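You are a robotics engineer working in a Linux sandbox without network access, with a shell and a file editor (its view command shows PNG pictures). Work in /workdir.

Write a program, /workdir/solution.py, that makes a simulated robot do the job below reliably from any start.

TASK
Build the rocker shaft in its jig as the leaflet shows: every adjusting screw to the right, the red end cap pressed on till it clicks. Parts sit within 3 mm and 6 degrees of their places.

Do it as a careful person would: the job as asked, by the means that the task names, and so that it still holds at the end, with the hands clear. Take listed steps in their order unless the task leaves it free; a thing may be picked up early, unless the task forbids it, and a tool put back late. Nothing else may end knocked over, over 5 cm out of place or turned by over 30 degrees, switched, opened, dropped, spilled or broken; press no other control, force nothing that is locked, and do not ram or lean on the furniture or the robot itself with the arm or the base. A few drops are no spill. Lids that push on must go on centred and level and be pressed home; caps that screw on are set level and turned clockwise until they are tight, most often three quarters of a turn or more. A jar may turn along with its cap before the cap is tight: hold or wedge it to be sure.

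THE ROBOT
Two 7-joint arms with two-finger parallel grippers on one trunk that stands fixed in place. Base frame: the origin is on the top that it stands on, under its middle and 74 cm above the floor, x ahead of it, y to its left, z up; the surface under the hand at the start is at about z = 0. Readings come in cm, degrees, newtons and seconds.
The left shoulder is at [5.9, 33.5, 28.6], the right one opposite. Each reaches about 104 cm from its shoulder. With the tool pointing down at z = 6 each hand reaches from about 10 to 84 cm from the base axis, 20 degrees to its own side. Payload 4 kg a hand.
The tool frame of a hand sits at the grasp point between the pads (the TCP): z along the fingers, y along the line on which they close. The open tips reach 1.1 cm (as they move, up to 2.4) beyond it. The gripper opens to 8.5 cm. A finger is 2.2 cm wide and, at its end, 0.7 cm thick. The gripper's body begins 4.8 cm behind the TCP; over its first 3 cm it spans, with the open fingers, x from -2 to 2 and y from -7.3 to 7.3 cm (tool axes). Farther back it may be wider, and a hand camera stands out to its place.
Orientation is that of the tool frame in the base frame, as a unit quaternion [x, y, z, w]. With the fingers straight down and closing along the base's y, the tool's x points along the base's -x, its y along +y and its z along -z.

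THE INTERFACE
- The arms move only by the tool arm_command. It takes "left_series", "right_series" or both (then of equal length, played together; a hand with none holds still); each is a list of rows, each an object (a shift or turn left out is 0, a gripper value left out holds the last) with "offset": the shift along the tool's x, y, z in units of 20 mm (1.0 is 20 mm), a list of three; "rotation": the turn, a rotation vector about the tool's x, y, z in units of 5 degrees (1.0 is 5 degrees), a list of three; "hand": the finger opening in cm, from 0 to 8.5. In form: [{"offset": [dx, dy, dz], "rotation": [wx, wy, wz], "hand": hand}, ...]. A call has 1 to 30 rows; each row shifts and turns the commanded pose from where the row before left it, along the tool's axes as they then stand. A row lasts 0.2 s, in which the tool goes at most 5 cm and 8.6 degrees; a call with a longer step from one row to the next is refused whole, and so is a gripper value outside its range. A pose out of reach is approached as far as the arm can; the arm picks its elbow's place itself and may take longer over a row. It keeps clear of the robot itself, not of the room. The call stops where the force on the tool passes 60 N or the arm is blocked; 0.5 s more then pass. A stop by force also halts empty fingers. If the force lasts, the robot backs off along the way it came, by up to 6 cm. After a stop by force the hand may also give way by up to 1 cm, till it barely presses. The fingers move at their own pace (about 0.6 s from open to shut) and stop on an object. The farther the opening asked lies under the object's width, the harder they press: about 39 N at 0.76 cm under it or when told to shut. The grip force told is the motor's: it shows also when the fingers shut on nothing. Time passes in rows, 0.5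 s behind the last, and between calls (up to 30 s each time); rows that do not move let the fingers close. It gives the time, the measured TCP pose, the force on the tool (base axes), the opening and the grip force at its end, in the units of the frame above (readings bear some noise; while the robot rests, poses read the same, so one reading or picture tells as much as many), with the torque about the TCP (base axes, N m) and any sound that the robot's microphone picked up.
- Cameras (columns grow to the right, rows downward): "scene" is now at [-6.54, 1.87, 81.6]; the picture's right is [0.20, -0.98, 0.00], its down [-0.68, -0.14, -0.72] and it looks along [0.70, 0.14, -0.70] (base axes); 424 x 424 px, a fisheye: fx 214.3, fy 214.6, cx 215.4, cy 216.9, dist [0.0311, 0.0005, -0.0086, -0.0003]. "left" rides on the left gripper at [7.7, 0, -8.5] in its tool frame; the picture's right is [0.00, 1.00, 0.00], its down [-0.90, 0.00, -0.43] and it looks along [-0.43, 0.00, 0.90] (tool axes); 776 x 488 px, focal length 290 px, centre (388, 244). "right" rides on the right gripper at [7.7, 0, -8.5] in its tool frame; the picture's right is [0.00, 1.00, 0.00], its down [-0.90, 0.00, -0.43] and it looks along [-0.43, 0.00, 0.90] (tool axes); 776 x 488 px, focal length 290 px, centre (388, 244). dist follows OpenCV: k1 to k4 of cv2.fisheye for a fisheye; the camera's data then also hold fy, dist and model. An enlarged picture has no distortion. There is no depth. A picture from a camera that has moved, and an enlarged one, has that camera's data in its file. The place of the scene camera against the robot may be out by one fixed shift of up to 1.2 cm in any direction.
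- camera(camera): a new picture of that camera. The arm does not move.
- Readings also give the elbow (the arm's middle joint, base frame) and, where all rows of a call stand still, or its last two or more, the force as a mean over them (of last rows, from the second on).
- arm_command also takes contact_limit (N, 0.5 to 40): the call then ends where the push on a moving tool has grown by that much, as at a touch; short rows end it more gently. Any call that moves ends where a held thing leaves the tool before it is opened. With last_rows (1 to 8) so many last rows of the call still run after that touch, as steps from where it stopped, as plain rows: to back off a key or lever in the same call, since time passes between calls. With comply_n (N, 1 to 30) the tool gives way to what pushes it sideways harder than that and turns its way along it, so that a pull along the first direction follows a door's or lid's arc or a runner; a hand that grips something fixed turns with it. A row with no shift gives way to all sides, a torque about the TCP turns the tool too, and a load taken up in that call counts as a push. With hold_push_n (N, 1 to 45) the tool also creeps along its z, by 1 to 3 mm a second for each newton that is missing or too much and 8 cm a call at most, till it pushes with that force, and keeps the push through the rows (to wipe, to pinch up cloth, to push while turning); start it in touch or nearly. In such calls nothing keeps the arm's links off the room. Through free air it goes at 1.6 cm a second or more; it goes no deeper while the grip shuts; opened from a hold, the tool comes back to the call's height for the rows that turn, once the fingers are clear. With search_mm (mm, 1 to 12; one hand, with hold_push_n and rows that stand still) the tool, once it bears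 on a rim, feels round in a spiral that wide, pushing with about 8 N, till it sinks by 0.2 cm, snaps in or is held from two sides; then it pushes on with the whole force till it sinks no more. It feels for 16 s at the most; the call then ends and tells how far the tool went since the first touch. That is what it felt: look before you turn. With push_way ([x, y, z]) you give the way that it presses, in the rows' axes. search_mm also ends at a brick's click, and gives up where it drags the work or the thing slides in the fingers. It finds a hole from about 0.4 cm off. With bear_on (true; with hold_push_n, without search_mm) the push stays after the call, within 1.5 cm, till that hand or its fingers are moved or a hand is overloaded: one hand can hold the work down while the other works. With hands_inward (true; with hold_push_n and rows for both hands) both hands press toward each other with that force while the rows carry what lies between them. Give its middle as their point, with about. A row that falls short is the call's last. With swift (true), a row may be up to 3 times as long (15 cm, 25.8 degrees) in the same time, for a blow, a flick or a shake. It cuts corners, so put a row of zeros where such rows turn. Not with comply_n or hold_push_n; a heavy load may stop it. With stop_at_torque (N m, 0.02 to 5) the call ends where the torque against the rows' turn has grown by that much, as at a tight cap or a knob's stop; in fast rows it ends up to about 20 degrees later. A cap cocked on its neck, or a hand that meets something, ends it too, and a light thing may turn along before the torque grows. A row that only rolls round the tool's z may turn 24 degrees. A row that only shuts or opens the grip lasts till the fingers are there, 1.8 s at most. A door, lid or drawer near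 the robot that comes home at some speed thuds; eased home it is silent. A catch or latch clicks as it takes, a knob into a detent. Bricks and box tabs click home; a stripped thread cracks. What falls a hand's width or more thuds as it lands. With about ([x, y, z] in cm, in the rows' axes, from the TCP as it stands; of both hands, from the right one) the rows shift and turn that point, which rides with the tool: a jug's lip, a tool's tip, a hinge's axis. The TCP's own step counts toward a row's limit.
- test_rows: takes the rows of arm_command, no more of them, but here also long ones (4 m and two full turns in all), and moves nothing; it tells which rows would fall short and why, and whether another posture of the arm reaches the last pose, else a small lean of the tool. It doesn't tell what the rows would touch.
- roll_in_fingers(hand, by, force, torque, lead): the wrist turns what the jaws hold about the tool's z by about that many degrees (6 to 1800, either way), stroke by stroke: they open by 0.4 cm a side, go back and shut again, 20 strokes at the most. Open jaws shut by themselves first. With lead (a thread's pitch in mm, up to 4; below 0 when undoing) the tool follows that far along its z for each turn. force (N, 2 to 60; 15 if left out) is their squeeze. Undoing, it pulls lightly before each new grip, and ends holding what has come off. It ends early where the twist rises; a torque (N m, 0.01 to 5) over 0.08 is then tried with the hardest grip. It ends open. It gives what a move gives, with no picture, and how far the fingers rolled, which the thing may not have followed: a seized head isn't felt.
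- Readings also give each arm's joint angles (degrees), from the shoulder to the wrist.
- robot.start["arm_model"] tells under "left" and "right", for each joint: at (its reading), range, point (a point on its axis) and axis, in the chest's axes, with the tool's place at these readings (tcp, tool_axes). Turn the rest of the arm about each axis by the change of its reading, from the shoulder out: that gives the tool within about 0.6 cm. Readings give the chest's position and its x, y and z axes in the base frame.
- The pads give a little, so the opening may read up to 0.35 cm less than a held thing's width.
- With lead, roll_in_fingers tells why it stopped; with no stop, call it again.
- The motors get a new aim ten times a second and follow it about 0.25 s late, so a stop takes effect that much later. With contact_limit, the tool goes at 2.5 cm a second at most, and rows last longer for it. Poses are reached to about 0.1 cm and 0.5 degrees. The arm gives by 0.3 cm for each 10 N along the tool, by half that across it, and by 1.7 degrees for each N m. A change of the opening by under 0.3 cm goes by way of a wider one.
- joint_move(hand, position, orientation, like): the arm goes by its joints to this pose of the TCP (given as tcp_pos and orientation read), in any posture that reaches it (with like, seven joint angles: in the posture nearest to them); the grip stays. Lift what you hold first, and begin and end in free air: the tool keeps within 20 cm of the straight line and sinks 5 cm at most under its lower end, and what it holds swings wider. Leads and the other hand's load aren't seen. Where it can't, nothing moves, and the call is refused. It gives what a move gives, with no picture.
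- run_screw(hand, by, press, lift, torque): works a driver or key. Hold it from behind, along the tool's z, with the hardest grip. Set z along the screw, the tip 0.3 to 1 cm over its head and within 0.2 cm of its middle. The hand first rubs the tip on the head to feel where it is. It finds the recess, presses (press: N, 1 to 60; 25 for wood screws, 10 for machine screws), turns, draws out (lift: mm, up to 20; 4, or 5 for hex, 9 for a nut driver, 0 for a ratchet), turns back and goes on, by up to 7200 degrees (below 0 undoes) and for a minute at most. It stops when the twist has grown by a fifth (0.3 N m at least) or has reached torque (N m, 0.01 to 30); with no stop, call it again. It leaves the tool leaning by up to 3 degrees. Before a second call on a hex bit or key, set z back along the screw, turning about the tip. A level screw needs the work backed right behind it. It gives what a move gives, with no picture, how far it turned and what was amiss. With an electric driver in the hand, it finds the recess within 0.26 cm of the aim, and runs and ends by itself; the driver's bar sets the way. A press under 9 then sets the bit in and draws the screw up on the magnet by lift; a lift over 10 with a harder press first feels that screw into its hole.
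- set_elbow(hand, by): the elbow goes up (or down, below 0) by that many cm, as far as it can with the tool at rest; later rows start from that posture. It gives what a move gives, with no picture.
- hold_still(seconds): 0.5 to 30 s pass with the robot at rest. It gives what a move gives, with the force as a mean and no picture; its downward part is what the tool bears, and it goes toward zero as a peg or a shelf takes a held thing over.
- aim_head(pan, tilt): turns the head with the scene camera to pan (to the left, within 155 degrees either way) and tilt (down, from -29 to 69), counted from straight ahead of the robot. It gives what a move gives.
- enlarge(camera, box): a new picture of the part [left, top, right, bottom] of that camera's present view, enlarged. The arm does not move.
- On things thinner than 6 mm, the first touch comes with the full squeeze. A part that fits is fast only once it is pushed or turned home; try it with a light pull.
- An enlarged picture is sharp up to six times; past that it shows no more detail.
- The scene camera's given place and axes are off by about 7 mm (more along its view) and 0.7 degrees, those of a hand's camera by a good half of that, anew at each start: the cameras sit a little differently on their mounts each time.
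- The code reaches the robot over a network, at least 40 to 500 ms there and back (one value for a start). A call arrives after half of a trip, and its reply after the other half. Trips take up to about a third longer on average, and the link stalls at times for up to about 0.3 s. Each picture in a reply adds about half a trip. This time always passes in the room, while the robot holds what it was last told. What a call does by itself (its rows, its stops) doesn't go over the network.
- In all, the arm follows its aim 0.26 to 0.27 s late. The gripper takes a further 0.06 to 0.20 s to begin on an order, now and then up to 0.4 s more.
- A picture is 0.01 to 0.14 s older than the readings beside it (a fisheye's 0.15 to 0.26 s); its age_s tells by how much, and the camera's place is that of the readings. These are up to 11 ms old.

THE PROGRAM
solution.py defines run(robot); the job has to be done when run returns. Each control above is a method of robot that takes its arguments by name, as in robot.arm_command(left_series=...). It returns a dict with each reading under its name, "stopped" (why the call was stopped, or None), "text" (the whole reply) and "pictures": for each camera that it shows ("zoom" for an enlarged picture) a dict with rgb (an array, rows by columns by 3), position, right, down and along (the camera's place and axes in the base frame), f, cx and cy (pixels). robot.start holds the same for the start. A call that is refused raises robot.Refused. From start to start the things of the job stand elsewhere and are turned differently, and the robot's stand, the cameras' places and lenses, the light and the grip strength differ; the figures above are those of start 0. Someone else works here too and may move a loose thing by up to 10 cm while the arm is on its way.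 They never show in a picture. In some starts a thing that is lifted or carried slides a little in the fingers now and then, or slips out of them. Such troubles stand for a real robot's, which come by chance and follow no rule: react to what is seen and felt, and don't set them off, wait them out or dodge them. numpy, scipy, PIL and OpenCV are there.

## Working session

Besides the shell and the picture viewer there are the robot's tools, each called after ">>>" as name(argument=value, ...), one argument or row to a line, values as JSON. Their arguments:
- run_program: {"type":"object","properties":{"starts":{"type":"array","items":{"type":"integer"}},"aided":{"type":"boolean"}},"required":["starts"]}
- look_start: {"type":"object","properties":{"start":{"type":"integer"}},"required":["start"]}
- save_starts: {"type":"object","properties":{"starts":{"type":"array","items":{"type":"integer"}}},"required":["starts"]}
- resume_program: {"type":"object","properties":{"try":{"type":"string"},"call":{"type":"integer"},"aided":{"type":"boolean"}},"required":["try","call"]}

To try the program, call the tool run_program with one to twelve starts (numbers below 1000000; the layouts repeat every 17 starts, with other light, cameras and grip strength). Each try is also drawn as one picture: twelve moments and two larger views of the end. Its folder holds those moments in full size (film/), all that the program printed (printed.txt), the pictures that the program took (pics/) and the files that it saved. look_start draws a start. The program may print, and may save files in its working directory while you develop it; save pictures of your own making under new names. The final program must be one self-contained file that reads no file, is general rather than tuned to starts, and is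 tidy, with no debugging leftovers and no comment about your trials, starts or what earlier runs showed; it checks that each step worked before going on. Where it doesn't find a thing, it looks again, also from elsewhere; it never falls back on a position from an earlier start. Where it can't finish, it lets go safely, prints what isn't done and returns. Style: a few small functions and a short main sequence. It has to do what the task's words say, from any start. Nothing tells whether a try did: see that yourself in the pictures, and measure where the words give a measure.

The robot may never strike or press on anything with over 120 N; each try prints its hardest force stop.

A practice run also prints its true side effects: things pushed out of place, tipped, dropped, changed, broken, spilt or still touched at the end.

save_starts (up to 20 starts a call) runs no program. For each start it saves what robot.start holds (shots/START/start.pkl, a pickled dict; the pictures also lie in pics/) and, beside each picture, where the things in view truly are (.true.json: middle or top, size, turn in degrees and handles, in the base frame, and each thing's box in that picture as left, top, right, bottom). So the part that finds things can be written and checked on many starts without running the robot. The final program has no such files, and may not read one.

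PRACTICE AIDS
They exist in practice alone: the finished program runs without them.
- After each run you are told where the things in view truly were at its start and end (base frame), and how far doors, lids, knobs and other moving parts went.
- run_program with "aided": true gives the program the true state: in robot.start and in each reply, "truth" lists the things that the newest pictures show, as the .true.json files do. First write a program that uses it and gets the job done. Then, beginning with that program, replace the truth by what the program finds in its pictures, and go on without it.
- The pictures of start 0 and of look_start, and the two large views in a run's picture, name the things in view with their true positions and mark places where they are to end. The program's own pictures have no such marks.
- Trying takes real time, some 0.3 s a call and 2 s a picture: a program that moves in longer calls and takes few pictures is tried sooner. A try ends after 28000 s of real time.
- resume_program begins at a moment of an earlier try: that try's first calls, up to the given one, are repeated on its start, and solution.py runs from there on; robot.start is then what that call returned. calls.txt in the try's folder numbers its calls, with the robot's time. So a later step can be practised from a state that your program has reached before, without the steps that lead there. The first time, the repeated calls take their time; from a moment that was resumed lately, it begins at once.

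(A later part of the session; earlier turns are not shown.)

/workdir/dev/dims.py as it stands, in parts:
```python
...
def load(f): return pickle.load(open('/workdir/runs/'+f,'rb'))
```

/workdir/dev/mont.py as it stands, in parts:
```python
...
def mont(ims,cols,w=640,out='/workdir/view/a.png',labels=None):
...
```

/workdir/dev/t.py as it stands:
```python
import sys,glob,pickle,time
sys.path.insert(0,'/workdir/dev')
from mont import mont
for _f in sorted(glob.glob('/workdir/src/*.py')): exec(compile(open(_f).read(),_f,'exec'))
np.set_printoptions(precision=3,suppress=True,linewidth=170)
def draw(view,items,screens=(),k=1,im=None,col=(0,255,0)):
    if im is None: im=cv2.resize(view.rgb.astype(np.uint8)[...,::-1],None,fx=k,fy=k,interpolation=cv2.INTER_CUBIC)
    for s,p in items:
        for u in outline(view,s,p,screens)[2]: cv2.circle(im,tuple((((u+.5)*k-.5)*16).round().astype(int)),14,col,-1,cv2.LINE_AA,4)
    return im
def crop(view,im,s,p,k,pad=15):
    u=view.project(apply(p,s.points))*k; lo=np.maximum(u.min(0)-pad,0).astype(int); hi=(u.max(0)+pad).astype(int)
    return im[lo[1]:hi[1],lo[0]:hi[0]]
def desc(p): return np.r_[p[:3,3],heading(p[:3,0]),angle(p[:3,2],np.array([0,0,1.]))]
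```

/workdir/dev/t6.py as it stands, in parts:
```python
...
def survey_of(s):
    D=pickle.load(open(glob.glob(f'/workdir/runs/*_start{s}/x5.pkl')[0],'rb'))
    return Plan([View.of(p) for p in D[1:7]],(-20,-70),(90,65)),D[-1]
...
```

```bash
cd /workdir; cat dev/xlib.py dev/xkin.py dev/x6.py dev/x5.py dev/mont.py; cat dev/x7.py
```

```text
import numpy as np, cv2, time, pickle, os
from scipy.spatial.transform import Rotation as Rot
np.set_printoptions(precision=3,suppress=True,linewidth=160)
S={}; RB=[None]; SHOTS=[]
CAM_P=np.array([7.7,0,-8.5]); CAM_R=np.array([[0,1,0],[-.9027,0,-.4304],[-.4304,0,.9027]]).T
def init(robot):
    RB[0]=robot; S.update(robot.start)
def upd(r):
    S.update(r); return r
def pose(h):
    return np.array(S[h+'_tcp_pos']), Rot.from_quat(S[h+'_orientation']).as_matrix()
def rows(p0,R0,p1,R1,step=4.0,turn=8.0):
    rv=Rot.from_matrix(R0.T@R1).as_rotvec()
    n=int(max(1,np.ceil(np.linalg.norm(p1-p0)/step),np.ceil(np.degrees(np.linalg.norm(rv))/turn)))
    out=[];R=R0
    for i in range(n):
        out.append({"offset":(R.T@(p1-p0)/n/2).tolist(),"rotation":(np.degrees(rv)/n/5).tolist()})
        R=R@Rot.from_rotvec(rv/n).as_matrix()
    return out
CMD={}
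def go(h,p,R,step=4.0,turn=8.0,**kw):
    p=np.array(p,float); p0,R0=CMD.get(h) or pose(h); rs=rows(p0,R0,p,R,step,turn); CMD[h]=(p,R)
    for i in range(0,len(rs),30):
        r=upd(RB[0].arm_command(**{h+'_series':rs[i:i+30]},**kw))
        if r['stopped']:
            d=p-p0; CMD[h]=(p0+d*((pose(h)[0]-p0)@d)/(d@d),R); break
    p1,R1=pose(h)
    print('go',h,p,(r['stopped'] or '')[:70],np.round(p1-p,2),np.round(np.degrees(Rot.from_matrix(R.T@R1).as_rotvec()),2),S[h+'_force'],r.get('sound',''))
    return r
def grip(h,w):
    r=upd(RB[0].arm_command(**{h+'_series':[{'hand':w}]})); print('grip',w,S[h+'_width'],S[h+'_grasp_force']); return r
def ori(yaw,tilt=0):
    # yaw 0: camera towards -x; tilt>0 leans the fingers away from the camera's side
    return (Rot.from_euler('z',yaw,degrees=True)*Rot.from_euler('y',180-tilt,degrees=True)).as_matrix()
def keep(pic,tag,h):
    d=dict(pic); d['tag']=tag; d['hand']=h; d['S']={k:v for k,v in S.items() if k not in('pictures','text','arm_model')}; SHOTS.append(d); return d
def snap(h,tag=''):
    r=RB[0].camera(camera=h); S['truth']=r.get('truth'); return keep(r['pictures'][h],tag,h)
def zoom(h,pt,size,tag=''):
    p,R=pose(h)
    c=p+R@CAM_P; A=R@CAM_R
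    v=A.T@(np.array(pt)-c); u=v[:2]/v[2]*290+[388,244]; w=min(244,max(size/v[2]*290/2,488/12))
    u=np.clip(u,[w*1.59,w],[776-w*1.59,488-w])
    b=[u[0]-w*1.59,u[1]-w,u[0]+w*1.59,u[1]+w]
    r=RB[0].enlarge(camera=h,box=[float(x) for x in b]); S['truth']=r.get('truth')
    return keep(r['pictures']['zoom'],tag,h)
def lookat(h,pt,dist,yaw,tilt,off=20):
    # camera at dist from pt, pt 'off' degrees above the picture's middle
    R=ori(yaw,tilt); d=R@CAM_R@np.array([0,-np.sin(np.radians(off)),np.cos(np.radians(off))])
    return go(h,np.array(pt)-dist*d-R@CAM_P,R)
def save(name):
    pickle.dump(SHOTS,open(name,'wb'))
def things(name):
    return [t for t in RB[0].start['truth'] if t['name']==name]
class Kin:
    def __init__(s,start,h):
        m=start['arm_model'][h]; s.P=np.array(m['point'])+start['chest position']; s.A=np.array(m['axis']); s.A/=np.linalg.norm(s.A,axis=1)[:,None]
        s.at=np.radians(m['at']); s.lim=np.radians(m['range'])
        s.t=np.array(m['tcp'])+start['chest position']; s.T=np.array(m['tool_axes']).T
    def fk(s,q):
        q=np.atleast_2d(q); n=len(q); R=np.tile(np.eye(3),(n,1,1)); t=np.zeros((n,3)); P=[];A=[]
        for i in range(7):
            P.append(R@s.P[i]+t); A.append(R@s.A[i])
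            Ri=Rot.from_rotvec((q[:,i]-s.at[i])[:,None]*s.A[i]).as_matrix()
            R=R@Ri; t=P[-1]-R@s.P[i]
        return R@s.t+t,R@s.T,np.stack(P,1),np.stack(A,1)
    def ik(s,p,R,q,it=40):
        q=np.array(np.atleast_2d(q),float)
        for k in range(it):
            t,T,P,A=s.fk(q)
            e=np.hstack([(p-t)/30,Rot.from_matrix(R@T.transpose(0,2,1)).as_rotvec()])
            J=np.concatenate([np.cross(A,t[:,None]-P)/30,A],2).transpose(0,2,1)
            d=(J.transpose(0,2,1)@np.linalg.solve(J@J.transpose(0,2,1)+1e-3*np.eye(6),e[...,None]))[...,0]
            q+=d/np.maximum(1,np.abs(d).max(1,keepdims=True)/.5)
        q=(q+np.pi)%(2*np.pi)-np.pi
        return q,np.linalg.norm(e,axis=1),P
    def best(s,p,R,now=None):
        rng=np.random.default_rng(0); q0=rng.uniform(-1,1,(60,7))*[2,.6,1.5,.5,1,.6,3]+[0,.4,0,1.6,0,1.2,0]
        q,e,P=s.ik(np.array(p,float),R,q0)
        m=np.minimum(q-s.lim[:,0],s.lim[:,1]-q).min(1)
        c=np.where((e<1e-3)&(m>.05),0,1e3)+np.abs(q[:,2])+.5*np.abs(q[:,4])+.3*np.abs(q[:,0])-P[:,3,2]/20+.1/np.maximum(m,.01)
        i=c.argmin(); return (np.degrees(q[i]) if c[i]<500 else None)
KIN={}
def jump(h,p,R):
    if h not in KIN: KIN[h]=Kin(RB[0].start,h)
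    q=KIN[h].best(p,R)
    if q is None: print('no ik',h,p); return False
    try:
        t=S['time_s']
        r=upd(RB[0].joint_move(hand=h,position=[float(x) for x in p],orientation=Rot.from_matrix(R).as_quat().tolist(),like=q.tolist()))
        CMD[h]=(np.array(p,float),R); p1,R1=pose(h); print('jump',h,np.array(p),r['stopped'],q.round(),S[h+'_joint angles'],np.round(p1-p,2),round(S['time_s']-t,1)); return True
    except RB[0].Refused as e:
        print('refused',h,p,e); return False
J=np.array([30.95,3.97,0]); JY=-90
def rz(a): return Rot.from_euler('z',a,degrees=True).as_matrix()
def T(name,near,cam='scene',quiet=False):
    r=RB[0].camera(camera=cam)
    c=[t for t in r['truth'] if t['name']==name]
    t=min(c,key=lambda t:np.linalg.norm(np.array(t['centre'])[:len(near)]-near)) if c else None
    if not quiet: print('TRUTH',t and {k:v for k,v in t.items() if k in('name','centre','yaw','tilt')})
    return t
def say(r): print([l for l in r['text'].split('\n') if not any(k in l for k in('joint','elbow','chest','head','orientation','moment','right_' if H[0]=='left' else 'left_'))])
def fine(h,p,R):
    go(h,np.array(p)+[0,0,1],R); go(h,p,R,step=.3)
H=['left']
def run(robot):
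    init(robot)
    jump('right',[25,-50,38],ori(150))
    h='left'; P=np.array(T('rocker shaft',np.array([49.6,12.1]))['centre']); P[2]=0; R=ori(0)
    go(h,P+[0,0,26],R); grip(h,4); fine(h,P+[0,0,15.5],R); grip(h,0); zoom(h,P+[0,0,8],20,'shaftheld')
    say(go(h,P+[0,0,19],R,step=.4));go(h,P+[0,0,33],R,step=2); go(h,J+[0,0,33]+[-3,0,0],R,step=2); go(h,J+[-3,0,20],R,step=2); fine(h,J+[0,0,20],R); zoom(h,J+[0,0,5],8,'spigot'); T('rocker shaft',J)
    say(go(h,J+[0,0,15.5],R,step=.4,contact_limit=8)); T('rocker shaft',J)
    grip(h,4); go(h,J+[0,0,30],R); T('rocker shaft',J)
    jobs=[('thrust washer',[36.8,-16.6],'left',0,2.7,1.5),('inlet rocker',[38.6,19.3],'left',(.5,.1),2.6,.2),('rocker pedestal',[34.6,28.9],'left',(0,-.8),3.8,.2),
          ('exhaust rocker',[23.4,-17.8],'right',(.25,.1),2.6,.2),('spacer tube',[51.5,21],'left',0,2.2,.4),('inlet rocker',[20.8,23.2],'right',(.5,.1),2.6,.2),
          ('rocker pedestal',[15.1,2.6],'right',(0,-.8),3.8,.2),('exhaust rocker',[12.3,-22.7],'right',(.25,.1),2.6,.2),('thrust washer',[35.2,-21.9],'left',0,2.7,1.5),('end cap',[30.1,-8.8],'left',0,2.6,.4)]
    last='left'; seat=4.3
    for (name,near,h,off,w,ztip),th in zip(jobs,[.4,1.6,2,1.6,2.2,1.6,2,1.6,.4,1.4]):
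        print('=====',name); H[0]=h
        if h!=last: jump(last,[25,50*(1 if last=='left' else -1),38],ori(180))
        last=h
        t=T(name,np.array(near+[1.]),quiet=True)
        if t is None or np.linalg.norm(np.array(t['centre'][:2])-near)>11: t=min(things(name),key=lambda t:np.linalg.norm(np.array(t['centre'][:2])-near))
        P=np.array(t['centre']); P[2]=0; py=t['yaw']; g=np.zeros(3); ty=0
        if off: P=P+rz(py)@[off[0],off[1],0]; ty=0 if 'pedestal' not in name else 90
        else: py=JY; ty=90
        if 'pedestal' in name: g=np.array([0,2.3,0])
        if 'exhaust' in name: ty=180
        G=P+rz(py)@g; R=ori(py+ty); z=ztip+2.4
        if near[0]==12.3:
            # out of the vertical's reach for the near arm: lean
            if not KIN[h].best(G+[0,0,z],R) is not None: print('no vertical ik')
        zz=33 if near[0]!=12.3 else 30
        if not jump(h,G+[0,0,zz],R) and not jump(h,G+[0,0,zz],ori(py+(ty:=ty+180))): continue
        R=ori(py+ty)
        grip(h,w+1.5); go(h,G+[0,0,8],R); fine(h,G+[0,0,z+3],R); zoom(h,P+[0,0,1],10,'pre '+name); fine(h,G+[0,0,z],R); grip(h,0)
        go(h,G+[0,0,z+2],R,step=.5); go(h,G+[0,0,30],R,step=2); zoom(h,pose(h)[0]-[0,0,2],10,'held '+name)
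        R=ori(JY+ty); G=J+rz(JY)@g
        if not jump(h,G+[0,0,30],R): break
        fine(h,G+[0,0,22.6],R); zoom(h,J+[0,0,19],10,'above '+name); T(name,J+[0,0,20],h)
        low=max(15.6,seat+z-(1.6 if 'washer' in name else 0)-(.6 if 'cap' in name else -.1))
        say(go(h,G+[0,0,low],R,step=.4,contact_limit=8 if 'cap' not in name else 40)); T(name,J+[0,0,low-2],h)
        say(grip(h,w+.5)); say(upd(robot.hold_still(seconds=.5)));  go(h,G+[0,0,30],R); zoom(h,J+[0,0,9],18,'after '+name); T(name,J+[0,0,seat+th/2]); T('rocker shaft',J)
        seat+=th
    save('x6.pkl')
def run(robot):
    init(robot)
    upd(robot.aim_head(pan=0,tilt=69))
    r=robot.camera(camera='scene'); keep(r['pictures']['scene'],'scene','scene'); tr=list(r['truth'])
    for v in (-48,48):
        for u in (-96,0,96):
            r=robot.enlarge(camera='scene',box=[215+u-50,217+v-50,215+u+50,217+v+50]); keep(r['pictures']['zoom'],'tile','scene'); tr+=r['truth']
    for h in ('left','right'):
        snap(h,'start'); tr+=S['truth']
    SHOTS.append(list({(t['name'],tuple(t['centre'])):t for t in tr}.values()))
    save('x5.pkl')
import cv2,numpy as np,glob,sys
def mont(ims,cols,w=640,out='/workdir/view/a.png',labels=None):
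    h=int(w*ims[0].shape[0]/ims[0].shape[1])
    t=[]
    for i,im in enumerate(ims):
        s=min(w/im.shape[1],h/im.shape[0]); r=cv2.resize(im,None,fx=s,fy=s,interpolation=cv2.INTER_AREA if s<1 else cv2.INTER_CUBIC)[:h,:w]
        c=np.zeros((h,w,3),np.uint8); c[:r.shape[0],:r.shape[1]]=r
        cv2.putText(c,str(labels[i]) if labels else str(i),(4,18),0,.55,(0,255,255),1,cv2.LINE_AA); t.append(c)
    while len(t)%cols: t.append(np.zeros_like(t[0]))
    cv2.imwrite(out,np.vstack([np.hstack(t[i:i+cols]) for i in range(0,len(t),cols)]))
if __name__=='__main__':
    f=[x for a in sys.argv[3:] for x in sorted(glob.glob(a))]
    mont([cv2.imread(x) for x in f],int(sys.argv[1]),int(sys.argv[2]),labels=[x.split('/')[-1][:-4] for x in f])
LOG=[]
def mv(h,p,R,**kw):
    p0,R0=CMD.get(h) or pose(h); q0=S[h+'_joint angles']; t=S['time_s']
    go(h,p,R,**kw); LOG.append((h,p0,R0,np.array(p,float),R,q0,S[h+'_joint angles'],S[h+'_elbow'])); print('   q',S[h+'_joint angles'],S[h+'_elbow'],round(S['time_s']-t,1))
def test(h,way):
    p0,R0=CMD.get(h) or pose(h); rs=[]
    for p,R in way:
        p=np.array(p,float); rs+=rows(p0,R0,p,R,400,170); p0,R0=p,R
    t=time.time(); r=RB[0].test_rows(**{h+'_series':rs}); print('TEST',h,[np.array(w[0]) for w in way],round(time.time()-t,2),{k:v for k,v in r.items() if k not in('pictures','text')})
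def run(robot):
    init(robot)
    mv('right',[30,-45,38],ori(0))
    mv('left',[35,20,36],ori(0))
    mv('left',[35,10,30],ori(90))
    mv('left',[35,10,30],ori(180))
    mv('left',[25,10,30],ori(180,40)); snap('left','mast')
    mv('left',[30,5,30],ori(180,60)); snap('left','mast')
    mv('left',[30,5,35],ori(180,0))
    mv('left',[10,20,35],ori(90,0))
    mv('left',[30,10,35],ori(0,0))
    mv('left',[25,10,35],ori(0,-35)); snap('left','mast')
    mv('left',[25,10,35],ori(0,-60)); snap('left','mast')
    mv('left',[25,10,35],ori(45,-45)); snap('left','mast')
    mv('left',[10,16,35],ori(90,-30)); snap('left','mast')
    mv('left',[8,16,35],ori(90,-50)); snap('left','mast')
    mv('left',[30,10,35],ori(90,0))
    for h,s in (('left',1),('right',-1)):
      for x,y in [(12.3,22.7),(3.2,10.2),(1,19.2),(-6.4,11.6),(7.6,19.9),(17.5,27.8),(11,5.8),(12.3,-22.7),(17.5,-27.8),(7.6,-19.9)]:
        if h=='right' and (x,y) not in [(12.3,-22.7),(17.5,-27.8),(7.6,-19.9)]: continue
        R=ori(90) if h=='left' else ori(0)
        test(h,[([x,y*s,25],R),([x,y*s,10],R),([x,y*s,3],R)])
    mv('left',[30,10,35],ori(90,40)); mv('left',[30,10,35],ori(180,40)); mv('left',[30,10,35],ori(270,40)); mv('left',[30,10,35],ori(270,0))
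    mv('left',[50,30,35],ori(180,0)); mv('left',[30,-10,35],ori(180,0)); mv('left',[20,45,40],ori(180,0))
    mv('right',[30,-5,30],ori(0)); mv('right',[30,-5,30],ori(90));mv('right',[20,15,30],ori(90)); mv('right',[20,-20,30],ori(45,30)); mv('right',[30,-5,30],ori(0))
    pickle.dump((LOG,robot.start['arm_model'],robot.start['chest position']),open('x7log.pkl','wb'))
    save('x7.pkl')
```

View /workdir/start0/pics/000_scene.png

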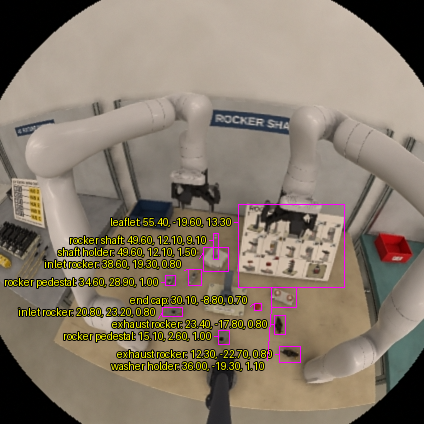

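```bash
cd /workdir; ls runs; python3 - <<'E'
import pickle,glob
for s in range(17,34):
    D=pickle.load(open(glob.glob(f'runs/*_start{s}/x5.pkl')[0],'rb'))
    print(s%17, ' | '.join(f"{x['name'].replace('rocker ','').replace(' rocker','')[:9]} {x['centre'][0]:.0f},{x['centre'][1]:.0f},{x['yaw']:.0f}" for x in D[-1]))
print(D[-1])
E
```

```text
002_start3
003_start3
004_start0
005_start0
006_start0
007_start0
008_start0
009_start17
009_start18
009_start19
009_start20
009_start21
009_start22
009_start23
009_start24
009_start25
010_start26
010_start27
010_start28
010_start29
010_start30
010_start31
010_start32
010_start33
011_start0
011_start17
011_start34
011_start51
012_start0
0 shaft 50,12,-109 | thrust wa 37,-17,-107 | inlet 21,23,-66 | pedestal 35,29,-77 | exhaust 23,-18,-171 | spacer tu 52,21,-46 | inlet 39,19,-9 | pedestal 15,2,-104 | exhaust 12,-23,-101 | thrust wa 35,-22,-107 | end cap 30,-9,-116 | shaft hol 50,12,-109 | leaflet 55,-20,-89 | washer ho 36,-19,-107
1 shaft 44,11,-85 | thrust wa 41,-25,-77 | inlet 18,28,70 | pedestal 32,32,-161 | exhaust 22,-27,83 | spacer tu 19,-5,-69 | inlet 32,15,140 | pedestal 34,-35,-84 | exhaust 23,-36,43 | thrust wa 42,-30,-77 | end cap 45,-13,-107 | shaft hol 44,11,-85 | washer ho 42,-28,-77 | leaflet 62,-27,-99
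2 shaft 40,17,-105 | thrust wa 38,-10,-61 | inlet 38,40,-175 | pedestal 53,20,28 | exhaust 3,-10,-150 | spacer tu 30,-9,60 | inlet 35,28,-168 | pedestal 40,-23,118 | exhaust 11,-19,-23 | thrust wa 41,-15,-61 | end cap 29,-15,165 | shaft hol 40,17,-105 | washer ho 40,-13,-61
3 shaft 44,22,-79 | thrust wa 35,-8,-94 | inlet 28,24,-163 | pedestal 14,7,155 | exhaust 12,-1,33 | inlet 18,28,-6 | pedestal 16,-23,-95 | exhaust 3,-14,-117 | thrust wa 34,-13,-94 | end cap 28,-8,-14 | leaflet 52,-16,-85 | washer ho 35,-10,-94 | shaft hol 44,22,-79 | blue benc 64,56,-87 | spacer tu 14,14,50
4 shaft 36,-1,-54 | thrust wa 38,-15,-44 | inlet 3,12,28 | pedestal -6,-12,-177 | exhaust 18,-28,-47 | inlet 1,-19,-5 | pedestal 32,-34,-61 | exhaust 32,-50,1 | thrust wa 42,-19,-44 | end cap 45,-28,171 | leaflet 66,-14,-31 | shaft hol 36,-1,-54 | washer ho 40,-17,-44 | spacer tu 10,-15,-173
5 shaft 24,-2,-49 | thrust wa 52,-20,-34 | inlet 8,7,-39 | pedestal -4,-10,-17 | exhaust 51,-34,-141 | spacer tu 29,9,25 | inlet 11,-25,-30 | pedestal 29,-31,70 | exhaust 50,-54,-28 | thrust wa 57,-23,-34 | end cap 44,-11,-134 | washer ho 54,-22,-34
6 shaft 48,15,-112 | thrust wa 42,-7,-83 | inlet 8,20,30 | pedestal 14,9,94 | exhaust 26,-27,85 | spacer tu 20,20,26 | inlet 35,15,28 | pedestal 23,-18,68 | exhaust 34,-40,-15 | thrust wa 42,-13,-83 | end cap 33,-16,136 | shaft hol 48,15,-112 | washer ho 42,-10,-83 | leaflet 61,-24,-92
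7 shaft 39,14,-65 | thrust wa 46,-21,-93 | inlet 38,34,13 | pedestal 28,26,-100 | exhaust 19,-18,133 | inlet 19,-2,135 | pedestal 40,-39,29 | exhaust 22,-34,62 | thrust wa 46,-26,-93 | end cap 35,-23,-84 | shaft hol 39,14,-65 | leaflet 66,-21,-96 | washer ho 46,-23,-93 | spacer tu 13,14,-17
8 shaft 47,16,-122 | thrust wa 47,-12,-116 | inlet 28,32,-98 | pedestal 14,18,-15 | exhaust 22,-25,-132 | inlet 26,14,105 | pedestal 27,-12,158 | exhaust 40,-34,-172 | thrust wa 45,-18,-116 | end cap 28,-24,-87 | leaflet 64,-27,-86 | washer ho 46,-15,-116 | shaft hol 47,16,-122 | spacer tu 4,19,36
9 shaft 43,23,-79 | thrust wa 43,-5,-62 | inlet 24,32,-145 | pedestal 45,12,137 | exhaust 22,-17,132 | spacer tu 20,4,27 | inlet 21,23,-118 | pedestal 38,-20,-152 | exhaust 23,-36,54 | thrust wa 46,-10,-62 | end cap 30,-6,-117 | shaft hol 43,23,-79 | washer ho 44,-8,-62
10 shaft 48,10,-105 | thrust wa 33,-7,-88 | inlet 34,32,168 | pedestal 44,40,-161 | exhaust 11,-6,-177 | spacer tu 27,45,130 | inlet 27,22,-80 | pedestal 15,2,37 | exhaust 9,-22,22 | thrust wa 33,-13,-88 | end cap 42,-22,165 | leaflet 61,-23,-104 | washer ho 33,-10,-88 | shaft hol 48,10,-105
11 shaft 43,22,-59 | thrust wa 45,-4,-69 | inlet 26,38,19 | pedestal 46,11,86 | exhaust 30,-15,178 | spacer tu 24,19,-97 | inlet 9,6,154 | pedestal 12,-19,-123 | exhaust 35,-30,146 | thrust wa 47,-10,-69 | end cap 28,-9,-107 | shaft hol 43,22,-59 | washer ho 46,-7,-69 | leaflet 62,-19,-92
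12 shaft 45,20,-112 | thrust wa 46,-7,-106 | inlet 15,24,25 | pedestal 42,37,133 | exhaust 24,-10,-61 | spacer tu 34,15,157 | inlet 28,19,75 | pedestal 34,-34,179 | exhaust 31,-21,162 | thrust wa 44,-13,-106 | end cap 32,-8,89 | leaflet 64,-17,-86 | washer ho 45,-10,-106 | shaft hol 45,20,-112
13 shaft 43,22,-123 | thrust wa 41,-6,-93 | inlet 28,28,-90 | pedestal 21,19,-86 | exhaust 14,-20,18 | spacer tu 42,-0,-84 | inlet 19,7,58 | pedestal 28,-14,169 | exhaust 20,-29,61 | thrust wa 41,-11,-93 | end cap 44,-17,71 | leaflet 61,-27,-83 | washer ho 41,-8,-93 | shaft hol 43,22,-123
14 shaft 44,11,-107 | thrust wa 43,-15,-74 | inlet 20,29,69 | pedestal 28,13,121 | exhaust 22,-28,80 | spacer tu 30,-22,-61 | inlet 30,22,28 | pedestal 20,-18,66 | exhaust 26,-36,176 | thrust wa 45,-20,-74 | end cap 19,-11,-64 | leaflet 62,-21,-86 | washer ho 44,-18,-74 | shaft hol 44,11,-107
15 shaft 50,19,-85 | thrust wa 35,-18,-112 | inlet 31,33,86 | pedestal 28,42,0 | exhaust 15,3,-32 | spacer tu 51,29,-147 | inlet 8,17,42 | pedestal 10,-6,-164 | exhaust 17,-23,19 | thrust wa 33,-23,-112 | end cap 32,-10,-116 | shaft hol 50,19,-85 | washer ho 34,-20,-112 | leaflet 64,-23,-82
16 shaft 34,6,-33 | thrust wa 42,-11,-28 | inlet 2,12,-32 | pedestal 31,20,162 | exhaust 24,-36,-130 | spacer tu 32,-21,-55 | inlet 17,3,-2 | pedestal 44,-29,22 | exhaust 22,-46,-43 | thrust wa 47,-14,-28 | end cap 38,-17,-57 | washer ho 44,-12,-28 | shaft hol 34,6,-33 | leaflet 65,-4,-31
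[{'name': 'rocker shaft', 'centre': [33.7, 5.6, 9.1], 'size': [2.4, 2.4, 17.2], 'yaw': -33.0, 'tilt': 0, 'foot_top_z': [0.5, 17.7]}, {'name': 'thrust washer', 'centre': [41.7, -11.2, 1.8], 'size': [2.7, 2.7, 0.4], 'yaw': -28.0, 'tilt': 0, 'foot_top_z': [1.6, 2.0]}, {'name': 'inlet rocker', 'centre': [1.9, 12.3, 0.8], 'size': [7.6, 3.2, 1.6], 'yaw': -32.0, 'tilt': 0, 'foot_top_z': [0.0, 1.6]}, {'name': 'rocker pedestal', 'centre': [30.7, 19.5, 1.0], 'size': [3.8, 4.4, 2.0], 'yaw': 162.0, 'tilt': 0, 'foot_top_z': [0.0, 2.0]}, {'name': 'exhaust rocker', 'centre': [23.9, -36.3, 0.8], 'size': [7.1, 3.2, 1.6], 'yaw': -130.0, 'tilt': 0, 'foot_top_z': [0.0, 1.6]}, {'name': 'spacer tube', 'centre': [32.2, -20.8, 1.1], 'size': [2.2, 2.2, 2.2], 'yaw': -55.0, 'tilt': 0, 'foot_top_z': [0.0, 2.2]}, {'name': 'inlet rocker', 'centre': [16.7, 3.2, 0.8], 'size': [7.6, 3.2, 1.6], 'yaw': -2.0, 'tilt': 0, 'foot_top_z': [0.0, 1.6]}, {'name': 'rocker pedestal', 'centre': [43.9, -29.0, 1.0], 'size': [3.8, 4.4, 2.0], 'yaw': 22.0, 'tilt': 0, 'foot_top_z': [0.0, 2.0]}, {'name': 'exhaust rocker', 'centre': [22.5, -46.0, 0.8], 'size': [7.1, 3.2, 1.6], 'yaw': -43.0, 'tilt': 0, 'foot_top_z': [0.0, 1.6]}, {'name': 'thrust washer', 'centre': [46.6, -13.8, 1.8], 'size': [2.7, 2.7, 0.4], 'yaw': -28.0, 'tilt': 0, 'foot_top_z': [1.6, 2.0]}, {'name': 'end cap', 'centre': [38.1, -16.8, 0.7], 'size': [2.6, 2.6, 1.4], 'yaw': -57.0, 'tilt': 0, 'foot_top_z': [0.0, 1.4]}, {'name': 'washer holder', 'centre': [44.1, -12.5, 1.1], 'size': [9.2, 4.8, 2.1], 'yaw': -28.0, 'tilt': 0, 'foot_top_z': [0.0, 2.1]}, {'name': 'shaft holder', 'centre': [33.7, 5.6, 1.5], 'size': [8.4, 8.4, 3.0], 'yaw': -33.0, 'tilt': 0, 'foot_top_z': [0.0, 3.0]}, {'name': 'leaflet', 'centre': [65.2, -4.4, 13.3], 'size': [42.0, 19.3, 26.5], 'yaw':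 -31.0, 'tilt': 0, 'foot_top_z': [0.0, 26.5]}]
```

```bash
cd /workdir/dev; cat > t7.py <<'E'
from t6 import *
ims=[]
for s in sys.argv[1:]:
    P,T=survey_of(s)
    ims.append(np.rot90(P.view.rgb[...,::-1].astype(np.uint8)).copy())
mont(ims,3,660,labels=sys.argv[1:])
E
python3 t7.py 17 18 19 20 21 22 23 32 33
```

```text
(no output)
```

View /workdir/view/a.png

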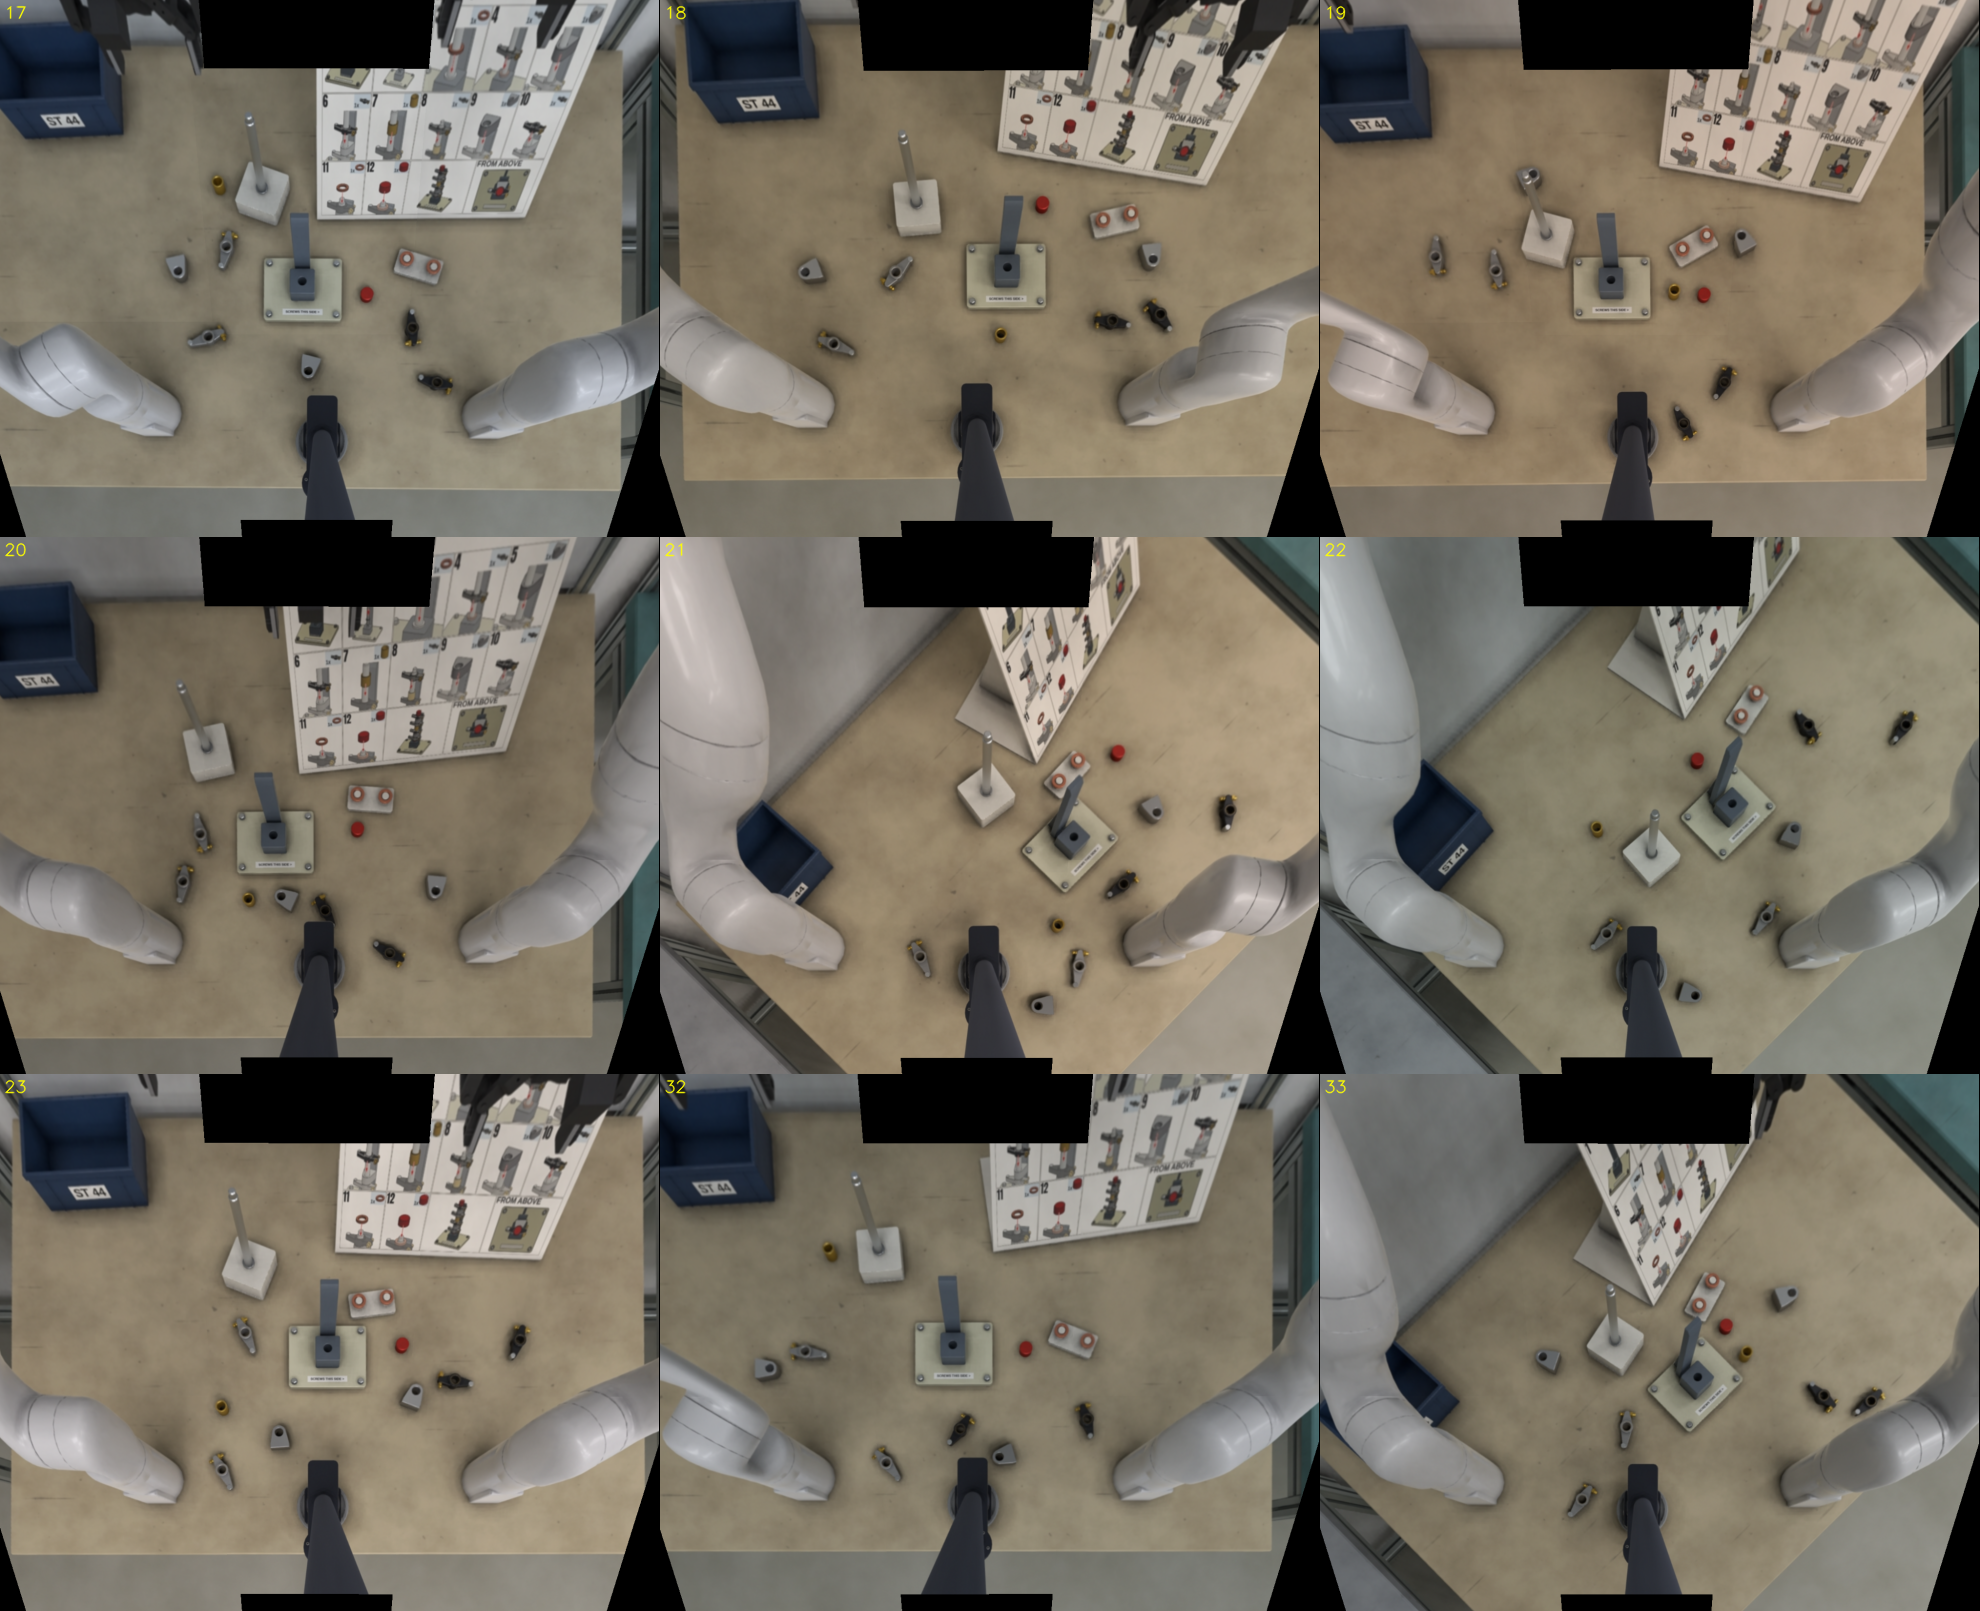

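```bash
cd /workdir/dev; cat > t8.py <<'E'
from t import *
ims=[];lab=[]
for f in ['011_start0/x6.pkl','011_start34/x6.pkl']:
    D=pickle.load(open('/workdir/runs/'+f,'rb'))
    for d in D:
        if d['tag']=='pre thrust washer': ims.append(d['rgb'][...,::-1].copy()); lab.append(d['tag'])
for f in ['004_start0/x1.pkl','005_start0/x2.pkl','008_start0/x3.pkl']:
    D=pickle.load(open('/workdir/runs/'+f,'rb')); print(f,[d['tag'] for d in D])
    for d in D:
        if 'washer' in str(d['tag']): ims.append(d['rgb'][...,::-1].copy()); lab.append(d['tag'])
mont(ims[:9],3,600,labels=lab)
D=pickle.load(open(glob.glob(f'/workdir/runs/*_start20/x5.pkl')[0],'rb'))
print([t for t in D[-1] if 'blue' in t['name']])
E
python3 t8.py; grep -n washer -A1 ../runs/011_start0/printed.txt | head -20
```

```text
004_start0/x1.pkl ['over', 'jig', 'jig', 'jig', 'jig', 'jig', 'jig', 'inlet', 'inlet', 'inlet', 'ped', 'ped', 'ped', 'spacer', 'spacer', 'spacer', 'shaft', 'shaft', 'shaft', 'exh', 'exh', 'exh', 'cap', 'cap', 'cap', 'wash', 'wash', 'wash']
005_start0/x2.pkl ['grip0_8.5', 'tips0_8.5', 'grip0_2.6', 'tips0_2.6', 'grip90_8.5', 'tips90_8.5', 'grip90_2.6', 'tips90_2.6', 'scene grip', 'jigside', 'bartop', 'block', 'shaft', 'shafttop', 'collar', 'shafttop', 'collar', 'fingers8.5', 'fingers5', 'fingers2.6', 'fingers1.5', 'fingers0']
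008_start0/x3.pkl ['shaftheld', 'spigot', 'pre thrust washer', 'held thrust washer', 'above thrust washer', 'after thrust washer', 'pre inlet rocker', 'held inlet rocker', 'above inlet rocker', 'after inlet rocker', 'pre rocker pedestal', 'held rocker pedestal', 'above rocker pedestal', 'after rocker pedestal', 'pre exhaust rocker', 'held exhaust rocker', 'above exhaust rocker', 'after exhaust rocker', 'pre spacer tube', 'held spacer tube', 'above spacer tube', 'after spacer tube', 'pre inlet rocker', 'held inlet rocker', 'above inlet rocker', 'after inlet rocker', 'pre rocker pedestal', 'held rocker pedestal', 'above rocker pedestal', 'after rocker pedestal', 'pre exhaust rocker', 'held exhaust rocker', 'above exhaust rocker', 'after exhaust rocker', 'pre thrust washer', 'held thrust washer', 'above thrust washer', 'after thrust washer', 'pre end cap', 'held end cap', 'above end cap', 'after end cap']
[{'name': 'blue bench bin', 'centre': [64.0, 56.0, 3.8], 'size': [20.0, 14.0, 7.5], 'yaw': -87.0, 'tilt': 0, 'foot_top_z': [0.0, 7.5]}]
22:===== thrust washer
23-jump left [ 36.8 -16.6  33. ] None [ 58.  40.  -1.  44.   0.  96. 122.] [57.3, 40.2, -1.7, 43.9, 1.0, 96.0, 121.3] [-0.04  0.01  0.  ] 4.1
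--
36:TRUTH {'name': 'thrust washer', 'centre': [30.9, 4.0, 20.6], 'yaw': -107.0, 'tilt': 1}
37-go left [30.95  3.97 15.6 ]  [-0.03 -0.02 -0.09] [-0.    0.23 -0.11] [-0.5, 0.1, -0.6] 
--
39:TRUTH {'name': 'thrust washer', 'centre': [30.9, 4.0, 13.5], 'yaw': -107.0, 'tilt': 0}
40-grip 3.2 3.14 0.0
--
44:TRUTH {'name': 'thrust washer', 'centre': [31.0, 4.0, 4.5], 'yaw': -96.0, 'tilt': 0}
45-TRUTH {'name': 'rocker shaft', 'centre': [31.0, 4.0, 10.1], 'yaw': -109.0, 'tilt': 0}
--
218:===== thrust washer
219-jump right [ 25 -50  38] None [-35.  -8.   6. 101.   1.  88.  41.] [-33.0, -8.7, 7.5, 100.9, 1.1, 87.4, 40.0] [-0.03  0.01 -0.01] 11.6
--
233:TRUTH {'name': 'thrust washer', 'centre': [30.8, 4.0, 20.5], 'yaw': -107.0, 'tilt': 1}
234-go left [30.95  3.97 19.7 ]  [ 0.02  0.02 -0.01] [0.   0.11 0.11] [1.4, -0.4, -0.2] 
--
236:TRUTH {'name': 'thrust washer', 'centre': [30.8, 4.0, 17.6], 'yaw': -107.0, 'tilt': 1}
237-grip 3.2 3.19 0.1
```

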